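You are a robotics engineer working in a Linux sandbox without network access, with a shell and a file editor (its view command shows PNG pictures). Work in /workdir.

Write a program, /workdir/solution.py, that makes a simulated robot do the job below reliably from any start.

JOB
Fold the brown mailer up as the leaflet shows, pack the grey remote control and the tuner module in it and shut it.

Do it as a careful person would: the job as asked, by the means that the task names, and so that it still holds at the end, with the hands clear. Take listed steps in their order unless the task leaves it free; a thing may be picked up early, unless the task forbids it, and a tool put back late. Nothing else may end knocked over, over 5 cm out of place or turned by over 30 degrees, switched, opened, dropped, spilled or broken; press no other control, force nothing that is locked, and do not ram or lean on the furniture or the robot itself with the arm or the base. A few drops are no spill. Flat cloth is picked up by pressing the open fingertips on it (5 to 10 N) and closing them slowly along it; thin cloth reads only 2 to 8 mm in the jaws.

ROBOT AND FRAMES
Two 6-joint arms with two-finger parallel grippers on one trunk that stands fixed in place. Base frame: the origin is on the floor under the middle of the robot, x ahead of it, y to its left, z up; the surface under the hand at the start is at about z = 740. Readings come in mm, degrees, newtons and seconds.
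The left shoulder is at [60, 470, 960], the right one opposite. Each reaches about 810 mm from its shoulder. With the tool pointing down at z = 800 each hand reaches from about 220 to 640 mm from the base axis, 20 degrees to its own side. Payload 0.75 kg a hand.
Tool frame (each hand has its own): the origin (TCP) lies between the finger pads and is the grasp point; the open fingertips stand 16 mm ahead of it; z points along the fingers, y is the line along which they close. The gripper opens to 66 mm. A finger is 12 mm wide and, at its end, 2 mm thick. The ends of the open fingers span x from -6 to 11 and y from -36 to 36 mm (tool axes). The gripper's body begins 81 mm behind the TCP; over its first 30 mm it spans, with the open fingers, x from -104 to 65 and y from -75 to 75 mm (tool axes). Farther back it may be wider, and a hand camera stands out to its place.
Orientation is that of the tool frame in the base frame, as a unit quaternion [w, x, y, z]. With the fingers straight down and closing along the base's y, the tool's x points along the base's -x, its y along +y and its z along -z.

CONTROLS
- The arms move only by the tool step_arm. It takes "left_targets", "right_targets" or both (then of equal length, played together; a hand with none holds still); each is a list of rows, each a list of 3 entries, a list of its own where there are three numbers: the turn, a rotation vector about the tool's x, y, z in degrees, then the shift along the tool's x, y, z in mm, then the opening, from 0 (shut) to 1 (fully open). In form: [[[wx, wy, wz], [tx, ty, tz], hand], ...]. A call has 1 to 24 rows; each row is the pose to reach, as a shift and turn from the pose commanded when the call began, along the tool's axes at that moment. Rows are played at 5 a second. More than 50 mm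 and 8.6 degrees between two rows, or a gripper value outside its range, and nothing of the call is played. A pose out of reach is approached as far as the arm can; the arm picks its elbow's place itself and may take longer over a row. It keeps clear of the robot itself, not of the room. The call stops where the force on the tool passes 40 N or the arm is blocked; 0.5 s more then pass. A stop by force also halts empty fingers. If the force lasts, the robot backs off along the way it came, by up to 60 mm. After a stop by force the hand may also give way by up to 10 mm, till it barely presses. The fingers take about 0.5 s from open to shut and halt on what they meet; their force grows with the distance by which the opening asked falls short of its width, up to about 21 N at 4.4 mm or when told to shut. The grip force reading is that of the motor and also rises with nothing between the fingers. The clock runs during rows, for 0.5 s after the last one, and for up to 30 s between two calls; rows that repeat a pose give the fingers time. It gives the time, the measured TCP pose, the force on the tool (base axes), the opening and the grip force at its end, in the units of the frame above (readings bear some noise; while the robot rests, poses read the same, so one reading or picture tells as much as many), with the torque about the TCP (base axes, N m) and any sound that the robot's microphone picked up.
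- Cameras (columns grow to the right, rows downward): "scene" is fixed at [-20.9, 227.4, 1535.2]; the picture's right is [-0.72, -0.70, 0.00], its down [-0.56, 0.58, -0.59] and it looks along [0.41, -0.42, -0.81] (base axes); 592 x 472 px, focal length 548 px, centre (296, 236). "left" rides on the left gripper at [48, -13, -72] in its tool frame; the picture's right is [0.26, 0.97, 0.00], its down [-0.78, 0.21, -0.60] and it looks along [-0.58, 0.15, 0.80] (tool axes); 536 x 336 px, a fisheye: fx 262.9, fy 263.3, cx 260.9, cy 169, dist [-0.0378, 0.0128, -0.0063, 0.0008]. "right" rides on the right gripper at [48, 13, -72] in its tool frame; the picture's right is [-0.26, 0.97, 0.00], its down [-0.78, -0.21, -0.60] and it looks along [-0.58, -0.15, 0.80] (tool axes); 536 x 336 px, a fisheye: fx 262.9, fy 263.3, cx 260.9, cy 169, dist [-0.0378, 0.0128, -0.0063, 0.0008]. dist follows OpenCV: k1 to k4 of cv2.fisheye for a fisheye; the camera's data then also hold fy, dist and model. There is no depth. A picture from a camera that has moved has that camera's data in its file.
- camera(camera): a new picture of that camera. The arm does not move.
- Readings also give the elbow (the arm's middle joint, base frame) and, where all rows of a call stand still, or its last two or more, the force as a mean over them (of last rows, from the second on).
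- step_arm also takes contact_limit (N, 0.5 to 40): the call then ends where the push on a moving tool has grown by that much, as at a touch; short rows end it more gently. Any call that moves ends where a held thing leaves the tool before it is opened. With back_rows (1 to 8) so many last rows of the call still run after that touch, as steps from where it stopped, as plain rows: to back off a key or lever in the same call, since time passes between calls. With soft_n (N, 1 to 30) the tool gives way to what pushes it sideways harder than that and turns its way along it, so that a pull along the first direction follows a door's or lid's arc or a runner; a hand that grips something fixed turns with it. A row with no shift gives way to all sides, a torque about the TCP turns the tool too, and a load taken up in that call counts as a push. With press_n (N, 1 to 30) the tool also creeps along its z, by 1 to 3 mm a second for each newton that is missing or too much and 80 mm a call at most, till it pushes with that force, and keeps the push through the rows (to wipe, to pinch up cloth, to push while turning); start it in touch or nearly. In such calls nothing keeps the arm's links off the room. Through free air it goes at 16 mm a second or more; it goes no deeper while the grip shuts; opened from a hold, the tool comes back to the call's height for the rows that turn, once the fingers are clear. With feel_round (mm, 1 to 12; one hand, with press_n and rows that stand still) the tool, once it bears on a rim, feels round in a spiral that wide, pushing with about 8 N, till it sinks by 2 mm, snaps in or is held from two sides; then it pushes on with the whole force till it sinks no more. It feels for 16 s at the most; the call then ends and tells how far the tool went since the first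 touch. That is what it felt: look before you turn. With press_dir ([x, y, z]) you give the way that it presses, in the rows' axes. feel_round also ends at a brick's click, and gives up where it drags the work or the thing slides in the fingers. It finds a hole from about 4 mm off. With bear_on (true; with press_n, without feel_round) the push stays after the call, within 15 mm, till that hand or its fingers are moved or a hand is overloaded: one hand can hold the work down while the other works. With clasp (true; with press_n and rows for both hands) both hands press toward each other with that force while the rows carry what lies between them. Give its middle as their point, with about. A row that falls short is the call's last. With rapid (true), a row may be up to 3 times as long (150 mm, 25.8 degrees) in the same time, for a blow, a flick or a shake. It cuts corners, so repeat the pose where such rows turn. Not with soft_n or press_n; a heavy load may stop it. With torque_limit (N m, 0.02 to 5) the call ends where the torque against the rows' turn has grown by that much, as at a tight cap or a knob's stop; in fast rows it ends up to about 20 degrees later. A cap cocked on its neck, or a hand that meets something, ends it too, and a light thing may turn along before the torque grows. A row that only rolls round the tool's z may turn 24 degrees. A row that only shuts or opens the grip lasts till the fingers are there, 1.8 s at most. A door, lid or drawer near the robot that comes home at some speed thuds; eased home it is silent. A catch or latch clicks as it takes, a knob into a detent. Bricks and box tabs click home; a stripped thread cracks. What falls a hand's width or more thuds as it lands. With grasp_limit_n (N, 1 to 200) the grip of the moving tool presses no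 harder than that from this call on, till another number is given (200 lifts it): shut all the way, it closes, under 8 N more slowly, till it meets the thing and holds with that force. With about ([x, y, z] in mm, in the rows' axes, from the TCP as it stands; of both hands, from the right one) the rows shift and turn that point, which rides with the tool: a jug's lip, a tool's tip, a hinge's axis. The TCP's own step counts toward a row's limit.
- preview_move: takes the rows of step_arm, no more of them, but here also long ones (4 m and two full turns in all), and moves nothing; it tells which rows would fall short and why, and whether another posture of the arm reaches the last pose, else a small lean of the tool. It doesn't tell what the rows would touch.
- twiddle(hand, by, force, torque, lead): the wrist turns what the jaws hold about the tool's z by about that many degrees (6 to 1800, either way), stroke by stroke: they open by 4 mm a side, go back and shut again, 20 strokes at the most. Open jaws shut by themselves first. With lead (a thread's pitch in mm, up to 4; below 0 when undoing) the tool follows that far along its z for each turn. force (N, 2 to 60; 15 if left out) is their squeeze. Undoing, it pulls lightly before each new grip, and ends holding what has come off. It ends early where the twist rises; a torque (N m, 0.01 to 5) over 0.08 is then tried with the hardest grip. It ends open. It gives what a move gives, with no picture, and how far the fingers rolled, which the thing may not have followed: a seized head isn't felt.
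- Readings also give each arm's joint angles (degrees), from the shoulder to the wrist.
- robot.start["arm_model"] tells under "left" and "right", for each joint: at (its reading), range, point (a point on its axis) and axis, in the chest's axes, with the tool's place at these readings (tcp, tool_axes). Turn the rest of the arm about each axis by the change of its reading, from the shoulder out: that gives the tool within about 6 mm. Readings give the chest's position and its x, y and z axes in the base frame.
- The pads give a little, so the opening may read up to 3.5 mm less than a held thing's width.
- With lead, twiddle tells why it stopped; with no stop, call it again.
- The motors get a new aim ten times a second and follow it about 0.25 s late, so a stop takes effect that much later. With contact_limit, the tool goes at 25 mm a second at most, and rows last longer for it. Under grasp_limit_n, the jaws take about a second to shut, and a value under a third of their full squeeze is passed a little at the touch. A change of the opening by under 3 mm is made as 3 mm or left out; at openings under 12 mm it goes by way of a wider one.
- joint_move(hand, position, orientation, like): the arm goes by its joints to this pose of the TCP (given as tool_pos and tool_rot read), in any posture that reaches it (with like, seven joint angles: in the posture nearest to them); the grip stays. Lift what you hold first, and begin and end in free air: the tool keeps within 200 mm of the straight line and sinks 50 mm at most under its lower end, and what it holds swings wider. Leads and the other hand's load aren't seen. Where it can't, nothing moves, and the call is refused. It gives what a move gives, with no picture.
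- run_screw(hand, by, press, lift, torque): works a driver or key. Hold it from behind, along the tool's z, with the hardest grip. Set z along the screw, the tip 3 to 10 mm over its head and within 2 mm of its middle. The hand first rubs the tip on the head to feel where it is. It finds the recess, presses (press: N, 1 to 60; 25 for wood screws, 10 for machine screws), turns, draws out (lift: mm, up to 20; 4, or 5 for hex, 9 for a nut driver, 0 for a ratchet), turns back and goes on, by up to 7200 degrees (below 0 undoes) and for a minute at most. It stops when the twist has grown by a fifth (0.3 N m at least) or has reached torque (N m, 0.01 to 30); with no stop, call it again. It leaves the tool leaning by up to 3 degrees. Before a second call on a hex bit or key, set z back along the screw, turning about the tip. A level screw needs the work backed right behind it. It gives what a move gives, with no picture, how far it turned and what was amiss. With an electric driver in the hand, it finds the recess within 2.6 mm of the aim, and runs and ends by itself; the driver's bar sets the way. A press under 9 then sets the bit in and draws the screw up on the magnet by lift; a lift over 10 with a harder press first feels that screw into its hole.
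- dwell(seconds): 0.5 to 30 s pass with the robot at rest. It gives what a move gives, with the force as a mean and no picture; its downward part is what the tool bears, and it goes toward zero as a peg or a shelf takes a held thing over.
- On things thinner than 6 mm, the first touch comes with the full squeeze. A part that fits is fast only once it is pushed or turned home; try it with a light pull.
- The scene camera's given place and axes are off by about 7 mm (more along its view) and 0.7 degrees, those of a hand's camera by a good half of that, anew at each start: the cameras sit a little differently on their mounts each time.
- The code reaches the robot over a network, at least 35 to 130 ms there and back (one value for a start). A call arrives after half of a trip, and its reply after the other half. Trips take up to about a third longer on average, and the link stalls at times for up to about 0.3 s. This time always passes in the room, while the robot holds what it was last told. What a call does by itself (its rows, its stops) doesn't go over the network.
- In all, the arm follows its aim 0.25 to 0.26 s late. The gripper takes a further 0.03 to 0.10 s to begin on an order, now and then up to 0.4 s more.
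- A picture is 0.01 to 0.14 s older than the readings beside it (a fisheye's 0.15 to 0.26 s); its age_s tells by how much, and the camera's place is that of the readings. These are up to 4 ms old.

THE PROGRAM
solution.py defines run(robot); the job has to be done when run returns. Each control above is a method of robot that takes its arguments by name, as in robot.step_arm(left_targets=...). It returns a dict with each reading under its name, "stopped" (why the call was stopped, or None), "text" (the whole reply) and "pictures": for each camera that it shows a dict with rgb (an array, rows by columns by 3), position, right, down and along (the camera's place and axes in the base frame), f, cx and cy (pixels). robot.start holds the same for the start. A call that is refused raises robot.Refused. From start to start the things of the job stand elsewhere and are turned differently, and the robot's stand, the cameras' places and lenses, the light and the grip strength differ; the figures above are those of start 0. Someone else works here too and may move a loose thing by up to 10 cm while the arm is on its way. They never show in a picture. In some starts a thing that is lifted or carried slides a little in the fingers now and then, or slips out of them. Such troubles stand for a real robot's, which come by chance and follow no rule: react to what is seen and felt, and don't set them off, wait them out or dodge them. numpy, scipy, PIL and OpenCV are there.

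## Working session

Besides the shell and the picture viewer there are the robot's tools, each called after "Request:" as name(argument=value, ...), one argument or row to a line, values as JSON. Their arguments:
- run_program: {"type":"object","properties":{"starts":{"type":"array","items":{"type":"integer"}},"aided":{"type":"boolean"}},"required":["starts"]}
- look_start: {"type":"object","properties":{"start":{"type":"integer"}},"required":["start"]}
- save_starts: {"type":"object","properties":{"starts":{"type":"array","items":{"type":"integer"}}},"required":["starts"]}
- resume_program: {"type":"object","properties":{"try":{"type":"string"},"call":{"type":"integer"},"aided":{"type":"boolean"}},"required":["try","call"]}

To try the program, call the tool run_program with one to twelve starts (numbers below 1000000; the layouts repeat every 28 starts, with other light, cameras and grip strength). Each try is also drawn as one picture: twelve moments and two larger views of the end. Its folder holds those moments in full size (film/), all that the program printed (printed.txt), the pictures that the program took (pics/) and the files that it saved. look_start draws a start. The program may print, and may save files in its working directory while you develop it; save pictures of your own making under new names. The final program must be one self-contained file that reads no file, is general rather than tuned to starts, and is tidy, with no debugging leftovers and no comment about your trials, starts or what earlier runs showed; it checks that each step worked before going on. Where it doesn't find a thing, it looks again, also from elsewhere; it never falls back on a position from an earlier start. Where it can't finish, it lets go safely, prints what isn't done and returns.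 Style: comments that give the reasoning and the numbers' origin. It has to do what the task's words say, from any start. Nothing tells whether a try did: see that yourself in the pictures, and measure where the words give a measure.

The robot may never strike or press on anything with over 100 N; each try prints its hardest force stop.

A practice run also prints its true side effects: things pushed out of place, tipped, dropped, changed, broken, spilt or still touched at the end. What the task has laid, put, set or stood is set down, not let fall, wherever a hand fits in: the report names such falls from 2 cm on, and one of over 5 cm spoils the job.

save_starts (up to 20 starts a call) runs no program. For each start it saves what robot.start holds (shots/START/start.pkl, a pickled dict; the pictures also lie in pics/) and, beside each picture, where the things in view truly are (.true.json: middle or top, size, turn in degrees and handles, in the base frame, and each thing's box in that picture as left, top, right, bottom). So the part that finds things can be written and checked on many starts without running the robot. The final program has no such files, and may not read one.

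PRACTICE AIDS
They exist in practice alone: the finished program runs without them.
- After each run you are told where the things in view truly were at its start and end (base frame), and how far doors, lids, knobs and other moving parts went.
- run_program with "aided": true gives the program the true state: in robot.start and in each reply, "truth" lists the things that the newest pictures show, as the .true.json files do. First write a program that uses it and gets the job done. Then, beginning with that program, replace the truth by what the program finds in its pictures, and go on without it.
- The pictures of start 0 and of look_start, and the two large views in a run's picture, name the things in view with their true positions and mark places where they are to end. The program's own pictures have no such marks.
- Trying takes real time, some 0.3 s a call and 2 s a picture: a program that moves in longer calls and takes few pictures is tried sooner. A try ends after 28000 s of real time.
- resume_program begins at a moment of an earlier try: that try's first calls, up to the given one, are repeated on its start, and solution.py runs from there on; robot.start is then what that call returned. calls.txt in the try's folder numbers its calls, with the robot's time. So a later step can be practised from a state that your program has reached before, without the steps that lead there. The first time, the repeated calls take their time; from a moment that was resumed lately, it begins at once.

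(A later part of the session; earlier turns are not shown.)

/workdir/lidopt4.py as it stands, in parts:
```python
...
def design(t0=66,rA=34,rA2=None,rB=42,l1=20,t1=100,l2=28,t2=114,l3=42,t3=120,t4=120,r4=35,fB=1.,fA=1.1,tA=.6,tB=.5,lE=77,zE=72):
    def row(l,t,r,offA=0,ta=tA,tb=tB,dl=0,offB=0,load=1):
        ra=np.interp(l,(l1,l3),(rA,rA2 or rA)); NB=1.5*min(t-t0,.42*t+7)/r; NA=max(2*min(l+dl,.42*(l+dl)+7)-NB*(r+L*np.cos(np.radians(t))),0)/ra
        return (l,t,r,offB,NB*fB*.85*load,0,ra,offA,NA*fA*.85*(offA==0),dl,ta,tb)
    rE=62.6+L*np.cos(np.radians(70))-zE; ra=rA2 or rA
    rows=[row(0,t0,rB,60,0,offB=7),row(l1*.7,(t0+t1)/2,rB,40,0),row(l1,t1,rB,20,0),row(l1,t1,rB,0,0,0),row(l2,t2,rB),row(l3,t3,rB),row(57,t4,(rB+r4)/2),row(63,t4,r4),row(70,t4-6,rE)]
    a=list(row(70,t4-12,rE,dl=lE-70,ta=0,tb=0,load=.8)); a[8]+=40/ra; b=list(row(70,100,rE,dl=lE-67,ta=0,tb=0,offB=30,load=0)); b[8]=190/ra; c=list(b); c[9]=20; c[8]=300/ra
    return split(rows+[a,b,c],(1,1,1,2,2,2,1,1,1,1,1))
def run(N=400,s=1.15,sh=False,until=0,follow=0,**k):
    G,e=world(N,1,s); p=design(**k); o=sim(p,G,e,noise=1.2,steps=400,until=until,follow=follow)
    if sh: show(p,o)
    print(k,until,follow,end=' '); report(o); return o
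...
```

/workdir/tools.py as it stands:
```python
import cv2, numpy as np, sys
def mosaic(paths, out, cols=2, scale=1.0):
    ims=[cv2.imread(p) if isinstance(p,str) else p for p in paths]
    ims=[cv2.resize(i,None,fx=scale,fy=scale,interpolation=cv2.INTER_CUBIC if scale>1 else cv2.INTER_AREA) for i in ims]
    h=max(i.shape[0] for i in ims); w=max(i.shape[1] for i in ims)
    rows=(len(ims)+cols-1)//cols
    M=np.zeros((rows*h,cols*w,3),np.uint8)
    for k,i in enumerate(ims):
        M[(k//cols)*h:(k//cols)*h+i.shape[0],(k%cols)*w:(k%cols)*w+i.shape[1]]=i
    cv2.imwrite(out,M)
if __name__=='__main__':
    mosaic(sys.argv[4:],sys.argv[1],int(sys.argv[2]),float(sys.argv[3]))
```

```bash
cd /workdir && cat src/c_vision.py
```

```text
# -------------------------------------------------------------------------------------- vision

def ramp(value, zero, one):
    return np.clip((value - zero) / (one - zero), 0, 1).astype(np.float32)


def sample(image, uv):
    return map_coordinates(image, [uv[..., 1], uv[..., 0]], order=1)


def stated_pose(picture):
    """A camera's pose as the picture gives it (its axes are rounded, hence the SVD)."""
    U, _, V = np.linalg.svd(np.c_[picture['right'], picture['down'], picture['along']])
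    return pose(picture['position'], U @ V)


class View:
    """A picture, its camera's pose, and how much each pixel looks like card, mat or grey."""

    def __init__(self, picture, camera, fingers=()):
        self.picture, self.camera = picture, camera
        self.shape = picture['rgb'].shape[:2]
        # Ratios of the channels do not change with shade. The green mat is in every picture and
        # serves as the white balance: its log ratios are taken to be -0.19 and 0.19.
        rgb = cv2.GaussianBlur(picture['rgb'].astype(np.float32), (0, 0), .8) + 4
        red, yellow = np.log(rgb[..., 0] / rgb[..., 1]), np.log(rgb[..., 1] / rgb[..., 2])
        light = rgb.max(-1)
        green = (red < -.1) & (yellow > .03) & (light > 40)
        mat_light = 100.0
        if green.sum() > 1500:
            red -= np.median(red[green]) + .19
            yellow -= np.median(yellow[green]) - .19
            mat_light = np.median(light[green])
        # Then grey things lie near (0.04, 0.02) and card near (0.15, 0.26). In a bright picture card
        # clips in red, and then in green; what is lost is put back along the line between those two.
        yellow *= 1 + .6 * ramp(rgb[..., 1], 250, 258)
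        red += ramp(rgb[..., 0], 243, 255) * np.maximum(.04 + .45 * yellow - red, 0)
        brown = .4 * red + .9 * yellow
        # The corners of a fisheye's picture are black, and the fingers hide a part.
        seen = cv2.circle(np.zeros(self.shape, np.uint8), (int(picture['cx']), int(picture['cy'])),
                          int(1.05 * picture['f']), 1, -1)
        for finger in fingers:
            cv2.fillConvexPoly(seen, cv2.convexHull(self.lens(finger).astype(np.int32)), 0)
        self.seen = cv2.erode(seen, np.ones((7, 7), np.uint8)).astype(np.float32)
        # Very dark pixels have no hue to speak of, nor have those burnt out by a glint.
        hued = ramp(light, 25, 45) * ramp(rgb.min(-1), 245, 215) * self.seen
        self.mat = ramp(red, 0, -.09) * ramp(light / mat_light, 2.1, 1.7) * hued
        self.green = self.mat * ramp(yellow, -.05, .05)
        self.card = ramp(brown, .11, .18) * ramp(red, 0, .06) * hued        # the bare table counts too
        self.ground = np.maximum(self.mat, self.card)
        self.grey = (self.seen - self.ground) * ramp(light / mat_light, .75, 1.05)
        self.card_only = self.card - np.maximum(self.mat, self.grey)
        self.warmth = rgb @ np.float32((2, -1, -1))

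    def lens(self, points):
        """Pixels of points given in the camera's axes."""
        p = self.picture
        side = np.hypot(points[..., 0], points[..., 1]) + 1e-9
        if 'dist' in p:
            angle = np.minimum(np.arctan2(side, points[..., 2]), 1.6)
            scale = angle * np.polyval([*p['dist'][::-1], 1], angle ** 2) / side
        else:
            scale = 1 / np.maximum(points[..., 2], 1)
        return points[..., :2] * scale[..., None] * (p['f'], p.get('fy', p['f'])) + (p['cx'], p['cy'])

    def project(self, points):
        return self.lens(apply(inv(self.camera), points))

    def cover(self, polygons):
        """Mask of the pixels that polygons (in pixels) cover."""
        mask = np.zeros(self.shape, np.uint8)
        for polygon in polygons:
            cv2.fillPoly(mask, [np.round(polygon * 16).astype(np.int32)], 1, shift=4)
        return mask


class Plan:
    """A grid over the part of the table that the arms reach, to look at pictures from above."""
    CELL = 3.0
    X0, Y0 = 120.0, -620.0
    X, Y = np.meshgrid(np.arange(X0, 800, CELL), np.arange(Y0, 560, CELL))

    @classmethod
    def of(cls, view, image, height):
        points = np.stack([cls.X, cls.Y, np.full(cls.X.shape, TABLE + height)], -1)
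        return sample(image, view.project(points)).astype(np.float32)

    @classmethod
    def mean(cls, views, layer, height):
        """A layer, averaged over the views that show each cell; 0 where none does."""
        return (sum(cls.of(view, layer(view), height) for view in views)
                / np.maximum(sum(cls.of(view, view.seen, height) for view in views), 1))

    @classmethod
    def cover(cls, polygons, grow=0):
        mask = np.zeros(cls.X.shape, np.uint8)
        for polygon in polygons:
            cv2.fillPoly(mask, [np.round((polygon[:, :2] - (cls.X0, cls.Y0)) / cls.CELL).astype(np.int32)], 1)
        return cls.grown(mask, grow)

    @classmethod
    def grown(cls, mask, by):
        return cv2.distanceTransform((mask == 0).astype(np.uint8), cv2.DIST_L2, 5) * cls.CELL <= by

    @classmethod
    def filled(cls, mask, by):
        """The mask without its holes and notches of up to that radius."""
        return ~cls.grown(~cls.grown(mask, by), by)

    @classmethod
    def search(cls, evidence, polygons, yaws, rim, allowed=True):
        """Best place of a flat shape: the evidence is to be 1 within it and -1 in a band round it.

        rim gives the band's inner and outer distance. Returns a score of at most 1, and the pose.
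        """
        n = int((max(norm(p[:, :2], axis=1).max() for p in polygons) + rim[1]) / cls.CELL) + 1
        best = (-1.0, None)
        for yaw in yaws:
            shape = np.zeros((2 * n + 1, 2 * n + 1), np.uint8)
            for p in polygons:
                cv2.fillPoly(shape, [np.round((p @ rot(Z_AXIS, yaw).T)[:, :2] / cls.CELL + n).astype(np.int32)], 1)
            band = cls.grown(shape, rim[1]) & ~cls.grown(shape, rim[0])
            kernel = np.float32(shape / shape.sum() - band / band.sum()) / 2
            score = cv2.filter2D(evidence, -1, kernel, borderType=cv2.BORDER_CONSTANT) * allowed
            at = np.unravel_index(score.argmax(), score.shape)
            if score[at] > best[0]:
                best = (float(score[at]), on_table(cls.X[at], cls.Y[at], yaw))
        return best


def find_blank(view):
    """Score and rough pose of the flat blank; hidden parts count neither for nor against it."""
    evidence = Plan.of(view, view.card - view.mat, CARD)
    return Plan.search(evidence, mailer_faces(np.eye(4), {})[::2], range(-180, 180, 5), (0, 25))


def match_outline(view, polygons, inside, outside, contrast, reach):
    """Pair the silhouette of polygons (in pixels) with steps from inside to outside in the picture.

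    Returns the indices of the paired points, their outward normals, their distances from the
    step, and how many silhouette points were in view.
    """
    mask = view.cover(polygons).astype(np.float32)
    uv = np.concatenate(polygons)
    along = np.concatenate([np.roll(p, -1, 0) - np.roll(p, 1, 0) for p in polygons])
    normal = along[:, ::-1] * (1, -1) / (norm(along, axis=1, keepdims=True) + 1e-9)
    normal *= np.where(sample(mask, uv + 2 * normal) > .5, -1, 1)[:, None]
    keep = (sample(view.seen, uv + 3 * normal) > .9) & (sample(view.seen, uv - 3 * normal) > .9)
    keep &= (sample(mask, uv - 1.5 * normal) > .9) & (sample(mask, uv - 3 * normal) > .9)
    keep &= (sample(mask, uv + 1.3 * normal) < .3) & (sample(mask, uv + 4 * normal) < .1)
    index = np.flatnonzero(keep)
    offsets = np.arange(-reach, reach + .1, .5)
    line = uv[index, None] + normal[index, None] * np.arange(-reach - 3, reach + 3.1, .5)[:, None]
    a, b, c = (sample(image, line) for image in (inside, outside, contrast))
    n = len(offsets)
    step = (a[:, :n] + a[:, 2:n + 2]) * (b[:, 10:n + 10] + b[:, 12:]) / 4
    slope = c[:, 4:n + 4] - c[:, 8:n + 8]
    best = np.argmax(step * slope * np.exp(-(offsets / reach) ** 2), 1).clip(1, n - 2)
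    rows = np.arange(len(index))
    before, peak, after = (slope[rows, best + k] for k in (-1, 0, 1))
    distance = offsets[best] + (.25 * (before - after) / np.minimum(before - 2 * peak + after, -1e-6)).clip(-.5, .5)
    good = (step[rows, best] > .4) & (peak > 0)
    return index[good], normal[index[good]], distance[good], len(index)


class Fit:
    """Bends a model onto its silhouette in a picture (robust Gauss-Newton with a prior).

    model(x) gives polygons in the camera's axes; sigma is how far each x may be from zero;
    reaches are the search distances, in pixels, of the rounds.
    """

    def __init__(self, view, model, sigma, evidence, reaches):
        sigma = np.asarray(sigma, float)
        self.x, self.count, self.share, self.error = np.zeros(len(sigma)), 0, 0.0, np.inf
        for reach in reaches:
            polygons = [view.lens(p) for p in model(self.x)]
            index, normal, distance, in_view = match_outline(view, polygons, *evidence, reach)
            if len(index) < 12:
                self.count = 0
                return
            uv = np.concatenate(polygons)[index]
            J = np.stack([((view.lens(np.concatenate(model(self.x + d))[index]) - uv) * normal).sum(1) / .05
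                          for d in .05 * np.eye(len(sigma))], 1)
            # Neighbouring points err together, so each counts as if it were several times worse.
            scale, step = max(reach / 5, .6), np.zeros(len(sigma))
            for _ in range(8):
                weight = 1 / (1 + ((J @ step - distance) / scale) ** 2) / (2 * scale) ** 2
                self.information = J.T * weight @ J
                step = np.linalg.solve(self.information + np.diag(sigma ** -2),
                                       J.T @ (weight * distance) - self.x / sigma ** 2)
            self.x = self.x + step
            miss = abs(J @ step - distance)
            self.count, self.error = int((miss < 1.5).sum()), float(np.median(miss))
            self.share = self.count / in_view

    def spread(self):
        """How uncertain each x is from the picture alone."""
        return np.sqrt(np.diag(inv(self.information + 1e-4 * np.eye(len(self.x)))))


def card_evidence(view):
    return view.card, np.maximum(view.mat, view.grey), view.warmth


def fit_camera(view, B, rough):
    """Where the camera truly is, from the outline of the flat blank at B."""
    faces = mailer_faces(B, {})
    camera = view.camera
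    if rough:
        # An uncalibrated hand is up to 6 degrees and 25 mm off, which looks like 10 degrees.
        points = np.stack([Plan.X, Plan.Y, np.full(Plan.X.shape, TABLE + CARD)], -1)
        blank = Plan.cover(faces)
        inner, outer = blank & Plan.grown(~blank, 12), Plan.grown(blank, 12) & ~blank
        sign = np.r_[np.ones(inner.sum()), -np.ones(outer.sum())][::7]
        points = apply(inv(camera), np.r_[points[inner], points[outer]][::7])
        evidence = view.card - view.mat
        tilts = np.arange(-12, 12.1, 1.5)
        turns = [from_rotvec((a, b, c)) for a in tilts for b in tilts for c in (-6, -3, 0, 3, 6)]
        camera = camera @ pose(R=max(turns, key=lambda R: sample(evidence, view.lens(points @ R)) @ sign))

    def model(x):
        to_camera = inv(camera @ from_six(x))
        return [apply(to_camera, face) for face in faces]

    fit = Fit(view, model, (20, 20, 20, 6, 6, 6), card_evidence(view), (18, 12, 8, 5, 3, 3))
    return camera @ from_six(fit.x), fit


def overlap(view, B, angles):
    """Pixels of card, less those of anything else, within the mailer's silhouette."""
    mask = view.cover([view.project(face) for face in mailer_faces(B, angles)[::2]])
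    return (mask * view.card_only).sum()


def scan_crease(view, B, angles, name, choices):
    """The best of these angles for a crease; a slight pull toward the expected one settles ties."""
    return float(max(choices, key=lambda a: overlap(view, B, {**angles, name: a}) - abs(a - angles.get(name, 0))))


def scan_place(view, B, angles):
    """The best pose for a mailer that may have been moved by 10 cm."""
    shifts = range(-112, 113, 16)
    return max((B @ planar((x, y, yaw)) for x in shifts for y in shifts for yaw in range(-20, 21, 10)),
               key=lambda T: overlap(view, T, angles))


def fit_mailer(view, B, angles, loose, reach=20):
    """Pose and crease angles of the mailer, starting from B and angles.

    loose tells for each crease that may have turned by how many degrees.
    """
    names = list(loose)

    def state(x):
        return B @ planar(x), {**angles, **{n: angles.get(n, 0.0) + d for n, d in zip(names, x[3:])}}

    def model(x):
        T, turned = state(x)
        return mailer_faces(inv(view.camera) @ T, turned)

    reaches = [r for r in (20, 14, 9, 6, 4, 3, 3) if r <= reach]
    fit = Fit(view, model, [10, 10, 4, *loose.values()], card_evidence(view), reaches)
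    return *state(fit.x), fit


def find_block(views, size, allowed, level=0.0):
    """Score and rough pose of a colourless block that lies within the allowed cells of the plan."""
    evidence = Plan.mean(views, lambda view: view.seen - 2 * view.ground, level + size[2])
    # The band begins 8 mm out, because a side of the block shows beside its top.
    return Plan.search(evidence, block_faces(np.eye(4), size)[:1], range(0, 180, 6), (8, 20), allowed)


def fit_block(view, T, size):
    """A colourless block's pose from its outline, starting from T."""
    faces = block_faces(np.eye(4), size)

    def model(x):
        # Blur lets the ground's colour eat into the block, so it may look a little smaller.
        return [apply(inv(view.camera) @ T @ planar(x), face * (1 + x[3] / size[0], 1 + x[4] / size[1], 1)) for face in faces]

    fit = Fit(view, model, (8, 8, 6, 2, 3), (view.seen - view.ground, view.ground, -view.ground), (12, 8, 5, 4))
    return T @ planar(fit.x), fit
```

```bash
cd /workdir && cat /tmp/f1.py; python3 /tmp/f1.py 103; cat > /tmp/m1.py <<'E'
import sys; sys.path.insert(0,'/workdir')
from lidopt4 import *
p=design(t0=66,rA=48,rB=40); print(p[:,[0,1,2,3,4,6,7,8,9]])
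run(t0=66,rA=48,rB=40,until=45,follow=3,sh=True)
run(t0=66,rA=48,rB=40,until=0,follow=0)
E
python3 /tmp/m1.py; cat /tmp/clr*.py | head -40
```

```text
import sys; a=sys.argv[1:]; sys.argv=['x']; exec(open('/workdir/sv.py').read().split("if __name__")[0]); 
L=load(a[0]); B0=L[0]['fitB']; A0=L[0]['fit']; off=inv(L[0]['tB'])@B0
for e in L[1:]:
    if e['cam']=='scene' or e['by'].startswith('check'): continue
    v=view(e); t=e['tang']; tB=e['tB']@off
    for dl,dt,dx in((0,0,0),(-8,12,-8),(8,-12,6)):
        B=tB@planar((dx,0,0)); A={**A0,'lid':t['lid']+dl,'tuck':t['tuck']+dt}
        for _ in range(2): B,A,f=fit_mailer(v,B,A,{'lid':10,'tuck':10})
        F=panel_frames(A); Ft=panel_frames({**A0,'lid':t['lid'],'tuck':t['tuck']})
        print(e['n'],e['cam'][0],'true %.0f %.0f'%(t['lid'],t['tuck']),'err %.1f %.1f'%(A['lid']-t['lid'],A['tuck']-t['tuck']),'dB',to_six(inv(tB)@B)[[0,1,5]],'edge',(apply(F['tuck'],(END_X,0,0))-apply(Ft['tuck'],(END_X,0,0)))[[0,2]],'n',f.count,'%.2f %.2f'%(f.share,f.error),f.spread())
513 l true 28 85 err 1.8 -1.6 dB [ 0.8  0.4 -0.3] edge [-2.9 -1.8] n 88 0.92 0.21 [0.6 0.1 0.1 0.3 0.9]
513 l true 28 85 err 1.8 -1.6 dB [ 0.8  0.4 -0.3] edge [-2.9 -1.8] n 88 0.92 0.21 [0.6 0.1 0.1 0.3 0.9]
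513 l true 28 85 err 1.8 -1.5 dB [ 0.8  0.4 -0.3] edge [-2.9 -1.8] n 86 0.91 0.19 [0.6 0.1 0.1 0.3 0.9]
514 r true 28 85 err 1.3 0.0 dB [-1.4 -0.8 -0.6] edge [-1.7 -2.3] n 49 0.59 0.31 [  1.    0.2   0.7   0.9 100. ]
514 r true 28 85 err 1.4 12.0 dB [-1.3 -0.8 -0.5] edge [  3.9 -12.5] n 48 0.61 0.33 [  1.1   0.2   0.7   1.  100. ]
514 r true 28 85 err 1.3 -12.0 dB [-1.3 -0.8 -0.5] edge [-5.2  8.6] n 47 0.59 0.33 [  1.1   0.2   0.8   0.9 100. ]
518 l true 45 94 err 1.3 0.2 dB [-0.6  0.9 -0.5] edge [-0.6 -2.7] n 93 0.90 0.22 [0.2 0.1 0.2 0.2 0.5]
518 l true 45 94 err 1.3 0.2 dB [-0.6  0.9 -0.5] edge [-0.6 -2.7] n 93 0.90 0.22 [0.2 0.1 0.2 0.2 0.5]
518 l true 45 94 err 1.3 0.2 dB [-0.6  0.9 -0.5] edge [-0.6 -2.7] n 93 0.90 0.22 [0.2 0.1 0.2 0.2 0.5]
519 r true 45 94 err 1.6 0.0 dB [-0.6  0.1 -0.1] edge [-0.9 -3.2] n 42 0.61 0.36 [  1.    0.2   0.7   0.8 100. ]
519 r true 45 94 err 1.6 12.0 dB [-0.7  0.  -0.2] edge [ 8.6 -9.5] n 42 0.61 0.34 [  1.    0.2   0.7   0.8 100. ]
519 r true 45 94 err 1.3 -12.0 dB [-1.   0.  -0.4] edge [-8.8  5.6] n 43 0.57 0.38 [  0.9   0.2   0.7   0.7 100. ]
523 l true 56 94 err 4.0 -0.7 dB [-0.2  0.5 -1.3] edge [-1.2 -8.1] n 78 0.88 0.55 [0.2 0.2 0.2 0.3 0.9]
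523 l true 56 94 err 4.0 -0.0 dB [-0.1  0.6 -1.4] edge [-0.7 -8.4] n 76 0.84 0.46 [0.2 0.1 0.2 0.3 0.9]
523 l true 56 94 err 6.1 -0.3 dB [-0.1  0.7 -1.5] edge [ -1.  -12.6] n 71 0.82 0.46 [0.2 0.1 0.2 0.3 1.1]
524 r true 56 94 err 1.1 0.0 dB [-0.4 -0.7 -0.8] edge [-0.2 -2.2] n 39 0.61 0.29 [  0.9   0.3   0.6   0.5 100. ]
524 r true 56 94 err 1.1 12.0 dB [-0.2 -0.6 -0.7] edge [10.3 -6.8] n 40 0.61 0.24 [  0.8   0.3   0.6   0.5 100. ]
524 r true 56 94 err 1.1 -12.0 dB [-0.3 -0.7 -0.8] edge [-9.7  4.2] n 39 0.58 0.31 [  0.9   0.3   0.6   0.5 100. ]
528 l true 63 97 err 1.1 2.1 dB [-1.5  1.1 -1.1] edge [ 2.  -2.8] n 148 0.89 0.35 [0.1 0.1 0.1 0.3 0.8]
528 l true 63 97 err 1.1 2.1 dB [-1.5  1.1 -1.1] edge [ 2.  -2.8] n 148 0.89 0.35 [0.1 0.1 0.1 0.3 0.8]
528 l true 63 97 err 16.9 -7.8 dB [-1.5  1.2 -1. ] edge [ -1.5 -32.9] n 134 0.87 0.29 [0.1 0.2 0.1 0.5 7. ]
529 r true 63 97 err 1.5 0.0 dB [0.9 0.3 0.5] edge [ 0.1 -3. ] n 47 0.62 0.34 [  0.8   0.3   0.6   0.3 100. ]
529 r true 63 97 err 1.5 12.0 dB [0.9 0.3 0.5] edge [11.3 -5.4] n 47 0.61 0.35 [  0.8   0.3   0.6   0.3 100. ]
529 r true 63 97 err 1.5 -12.0 dB [0.9 0.3 0.5] edge [-10.4   1.5] n 47 0.61 0.33 [  0.8   0.3   0.6   0.3 100. ]
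[[  0.    66.    40.     7.     0.    48.    60.     0.     0.  ]
 [ 14.    83.    40.     0.     0.54  48.    40.     0.     0.  ]
 [ 20.   100.    40.     0.     1.08  48.    20.     0.     0.  ]
 [ 20.   100.    40.     0.     1.08  48.     0.     0.08   0.  ]
 [ 24.   107.    40.     0.     1.31  48.     0.     0.49   0.  ]
 [ 28.   114.    40.     0.     1.53  48.     0.     0.89   0.  ]
 [ 35.   117.    40.     0.     1.63  48.     0.     1.22   0.  ]
 [ 42.   120.    40.     0.     1.72  48.     0.     1.54   0.  ]
 [ 49.5  120.    38.75   0.     1.78  48.     0.     1.74   0.  ]
 [ 57.   120.    37.5    0.     1.84  48.     0.     1.93   0.  ]
 [ 63.   120.    35.     0.     1.97  48.     0.     2.2    0.  ]
 [ 70.   114.    28.09   0.     2.18  48.     0.     2.24   0.  ]
 [ 70.   108.    28.09   0.     1.53  48.     0.     2.62   7.  ]
 [ 70.   100.    28.09  30.     0.    48.     0.     3.96  10.  ]
 [ 70.   100.    28.09  30.     0.    48.     0.     6.25  20.  ]]
 14  83: lid    9[  7  12] tuck   88[ 83  94] x   -0[ -0   0] rB   48[ 40  58] NB 0.7/0.5 NA 0.0/0.0
 20 100: lid   14[ 10  19] tuck  102[ 96 109] x    0[  0   0] rB   50[ 41  60] NB 1.1/1.1 NA 0.0/0.0
 20 100: lid   16[ 12  21] tuck  101[ 95 108] x    0[ -3   3] rB   48[ 40  56] NB 1.0/1.1 NA 0.7/0.1
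 24 107: lid   21[ 16  26] tuck  107[100 114] x    0[ -3   3] rB   47[ 38  55] NB 1.3/1.3 NA 1.0/0.5
 28 114: lid   26[ 21  31] tuck  114[107 121] x   -0[ -4   4] rB   45[ 36  52] NB 1.6/1.5 NA 1.7/0.9
 35 117: lid   33[ 29  36] tuck  118[112 125] x   -0[ -4   4] rB   44[ 36  51] NB 1.7/1.6 NA 2.3/1.2
 42 120: lid   40[ 36  44] tuck  122[115 128] x   -0[ -6   4] rB   43[ 35  50] NB 1.9/1.7 NA 2.9/1.5
 50 120: lid   48[ 44  52] tuck  122[117 129] x   -0[ -6   4] rB   41[ 34  49] NB 2.0/1.8 NA 3.3/1.7
 57 120: lid   56[ 52  60] tuck  123[117 129] x    0[ -6   4] rB   39[ 32  47] NB 2.1/1.8 NA 3.5/1.9
 63 120: lid   62[ 58  66] tuck  123[118 130] x    0[ -6   5] rB   37[ 29  46] NB 2.3/2.0 NA 3.8/2.2
 70 114: lid   68[ 64  73] tuck  119[111 126] x    0[ -6   6] rB   31[ 22  40] NB 2.4/2.2 NA 4.1/2.2
 77 108: lid   76[ 72  83] tuck  106[ 96 114] x    0[ -6  10] rB   17[  4  27] NB 2.4/1.5 NA 4.1/2.6
 80 100: lid   86[ 79  91] tuck   93[ 88  98] x   -0[ -7   9] rB   -8[-21   9] NB 0.0/0.0 NA 2.4/4.0
 90 100: lid   91[ 91  91] tuck   88[ 88  88] x    0[ -7  10] rB  -18[-24 -11] NB 0.0/0.0 NA 7.0/6.2
{'t0': 66, 'rA': 48, 'rB': 40} 45 3 in 0.995 cross [12. 18.] none 2 tmax [119. 124. 132.] xb [-11.   0.  13.] lam [91. 91.] rmax [51. 61.] gap [2. 9.]
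{'t0': 66, 'rA': 48, 'rB': 40} 0 0 in 0.995 cross [ 4. 17.] none 2 tmax [111. 124. 140.] xb [-7.  0. 10.] lam [89. 91.] rmax [51. 62.] gap [2. 8.]
import sys; sys.argv=['x']
src=open('/workdir/dry2.py').read(); exec(src[:src.index('LEAF=')])
st=pickle.load(open('/workdir/shots/0/start.pkl','rb'))
class R: start=st
b=Bench(R); b.B=on_table(360,0,0)
ang={n:90 for n in b.angles}
for lid,tuck in((15,88),(20,85),(30,100),(44,115),(53,122),(61,122),(70,119),(80,100),(90,90)):
    ang.update(lid=lid,tuck=tuck); F=panel_frames(ang); l=max(lid,20)
    rr=outside(b,b.right,'lid',26,l,0,aim(np.interp(l,(20,50),(-112,-90)),np.interp(l,(20,50),(36,62)),-90))
    l2=min(l,70); lr=outside(b,b.left,'tuck',37 if l2<65 else 29,l2,tuck,aim(-20,np.interp(l2+tuck,(100,165),(70,55))))
    out=[]
    W={}
    for a,r in((b.right,rr),(b.left,lr)):
        f,body=[apply(inv(b.B)@r.pose,p) for p in shape(a,0)]; W[a]=np.r_[f,body]; sh=f[np.tile(FT[:,2],2)<5]
        for nm,P in(('body',body),('shank',sh)):
            d={k:poly_dist(apply(inv(F[k]),P),PANELS[k][3]).min() for k in PANELS}; k=min(d,key=d.get); out.append(f'{a.name[0]}{nm} {k} {d[k]:.0f}')
    print(lid,tuck,out,'hands %.0f'%cKDTree(W[b.left]).query(W[b.right])[0].min(),'margins %.0f %.0f'%(b.left.margin(lr.pose),b.right.margin(rr.pose)))
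import sys,itertools; sys.argv=['x']
src=open('/workdir/dry2.py').read(); exec(src[:src.index('LEAF=')])
st=pickle.load(open('/workdir/shots/0/start.pkl','rb'))
class R: start=st
b=Bench(R); ang={n:90 for n in b.angles}
f0,body0=shape(b.right,0); sh0=f0[np.tile(FT[:,2],2)<5][::3]; body0=body0[::3]
for lid,tuck,l in((23,93,26),(33,103,35),(45,116,47),(60,122,62),(88,90,88)):
    ang.update(lid=lid,tuck=tuck); F=panel_frames(ang); res=[]
    for h,p,ro in itertools.product((-100,-110,-120,-127),(36,45,54),(45,60,75,90)):
        m=99
        for x,y in((345,0),(380,0),(345,-45),(380,-45)):
            b.B=on_table(x,y,0); r=outside(b,b.right,'lid',26,l,0,aim(h,p,ro)); m=min(m,b.right.margin(r.pose))
        if m<8: continue
        T=inv(b.B)@r.pose; d=[min(poly_dist(apply(inv(F[k])@T,P),PANELS[k][3]).min() for k in('lid','tuck','right wing','right outer','back')) for P in(body0,sh0)]
        res.append((round(min(d[0],25)+3*min(d[1],5)),h,p,ro,round(m),round(d[0]),round(d[1]),round(apply(T,body0)[:,2].min()),round(apply(T,body0)[:,0].max())))
    print(lid,' '.join('%d,%d,%d:m%d b%d s%d;'%r[1:7] for r in res if r[5]>15 and r[6]>=(0 if lid<30 else 2 if lid<50 else 4)))
import sys,itertools; sys.argv=['x']
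src=open('/workdir/dry2.py').read(); exec(src[:src.index('LEAF=')])
st=pickle.load(open('/workdir/shots/0/start.pkl','rb'))
class R: start=st
b=Bench(R); b.B=on_table(365,-20,0)
S=((26,91,37),(35,104,37),(44,115,37),(53,122,37),(61,122,36),(70,119,29))
for ro in((-122,52,45),(-122,52,60),(-120,42,45),(-122,45,35),(-120,36,90),(-122,52,30)):
```

```bash
cd /workdir && M=o C=3 python3 sv.py 103:540,542,544,546,548,550
```

```text
(no output)
```

View /workdir/v/a.png

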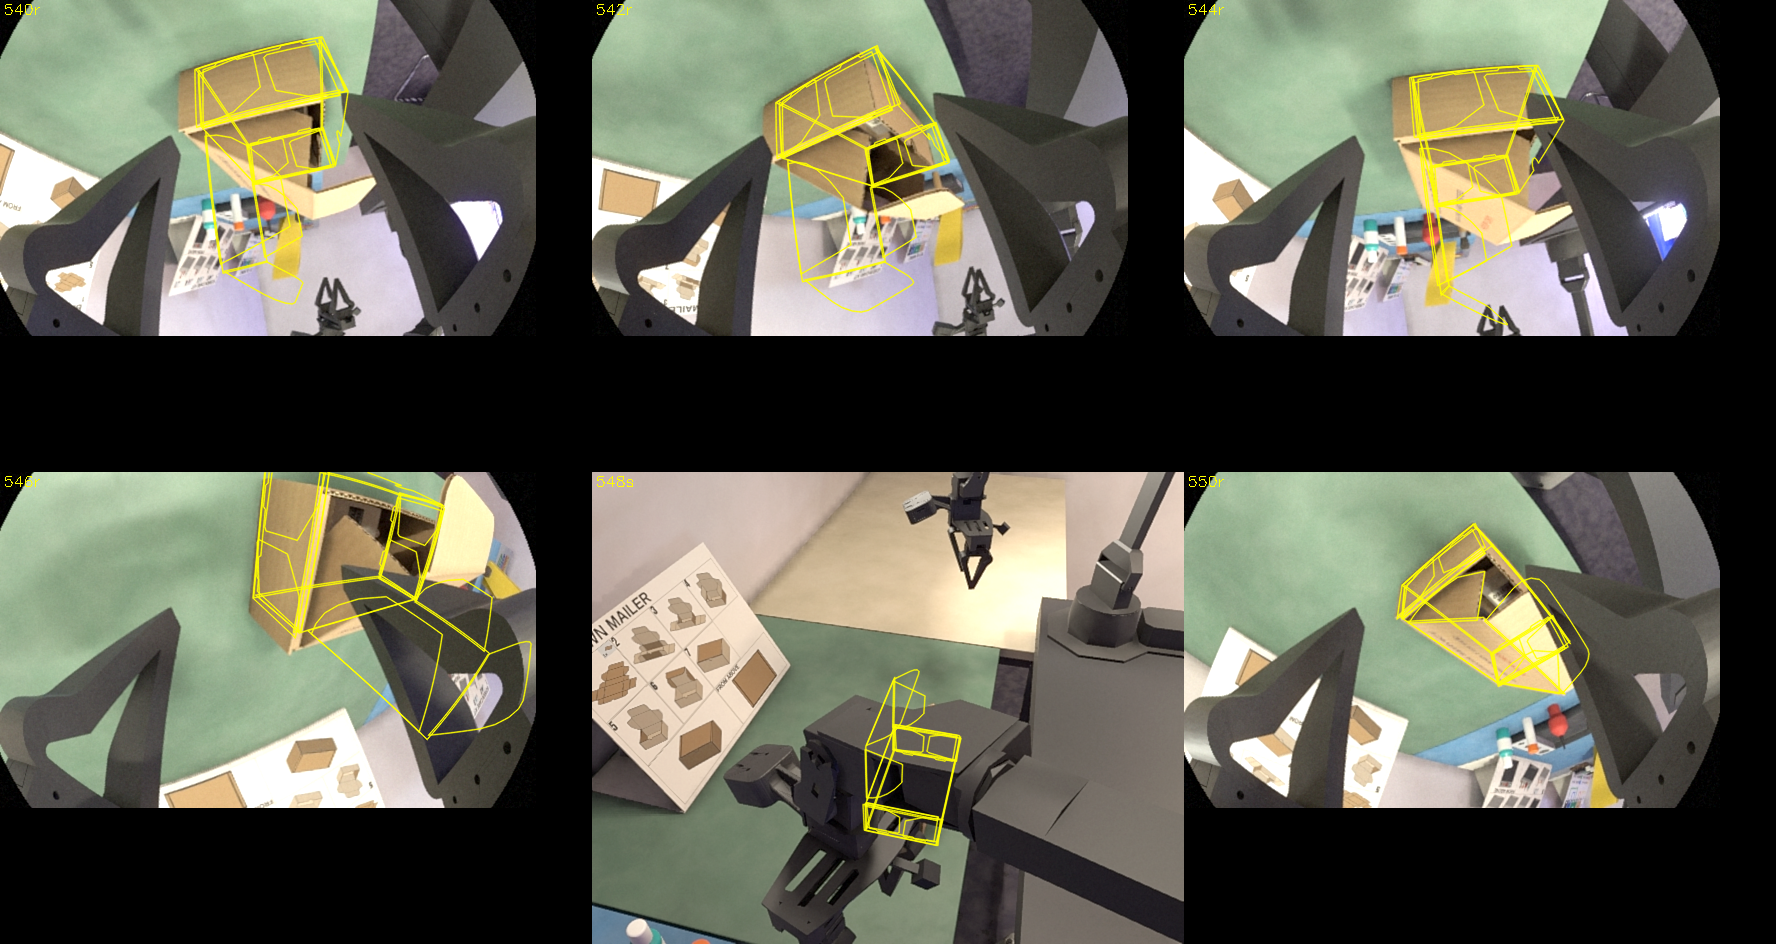

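```bash
cd /workdir && grep -n "SURVEY" runs/102_start52/say.txt | cut -c1-200; M=o C=2 K=1.3 python3 sv.py 102:$(grep SURVEY runs/102_start52/say.txt | tail -1 | cut -d' ' -f1 | tr -d '#') 101_36:$(grep SURVEY runs/101_start36/say.txt | tail -1 | cut -d' ' -f1 | tr -d '#')
```

```text
2:#435 SURVEY shut_lid:5 l True n263 s0.83 e0.16 B [359.  -1.  -0.] off [6.1 3.  0.9] tuck=33/52 lfear=82/90 rfear=82/90 rbear=81/90
40:#462 SURVEY check_lid:3 r True n215 s0.85 e0.13 B [351.  -6.   0.] off [6.5 2.5 0.4] lid=53/91 tuck=60/89 lfear=82/90 rfear=82/90
```

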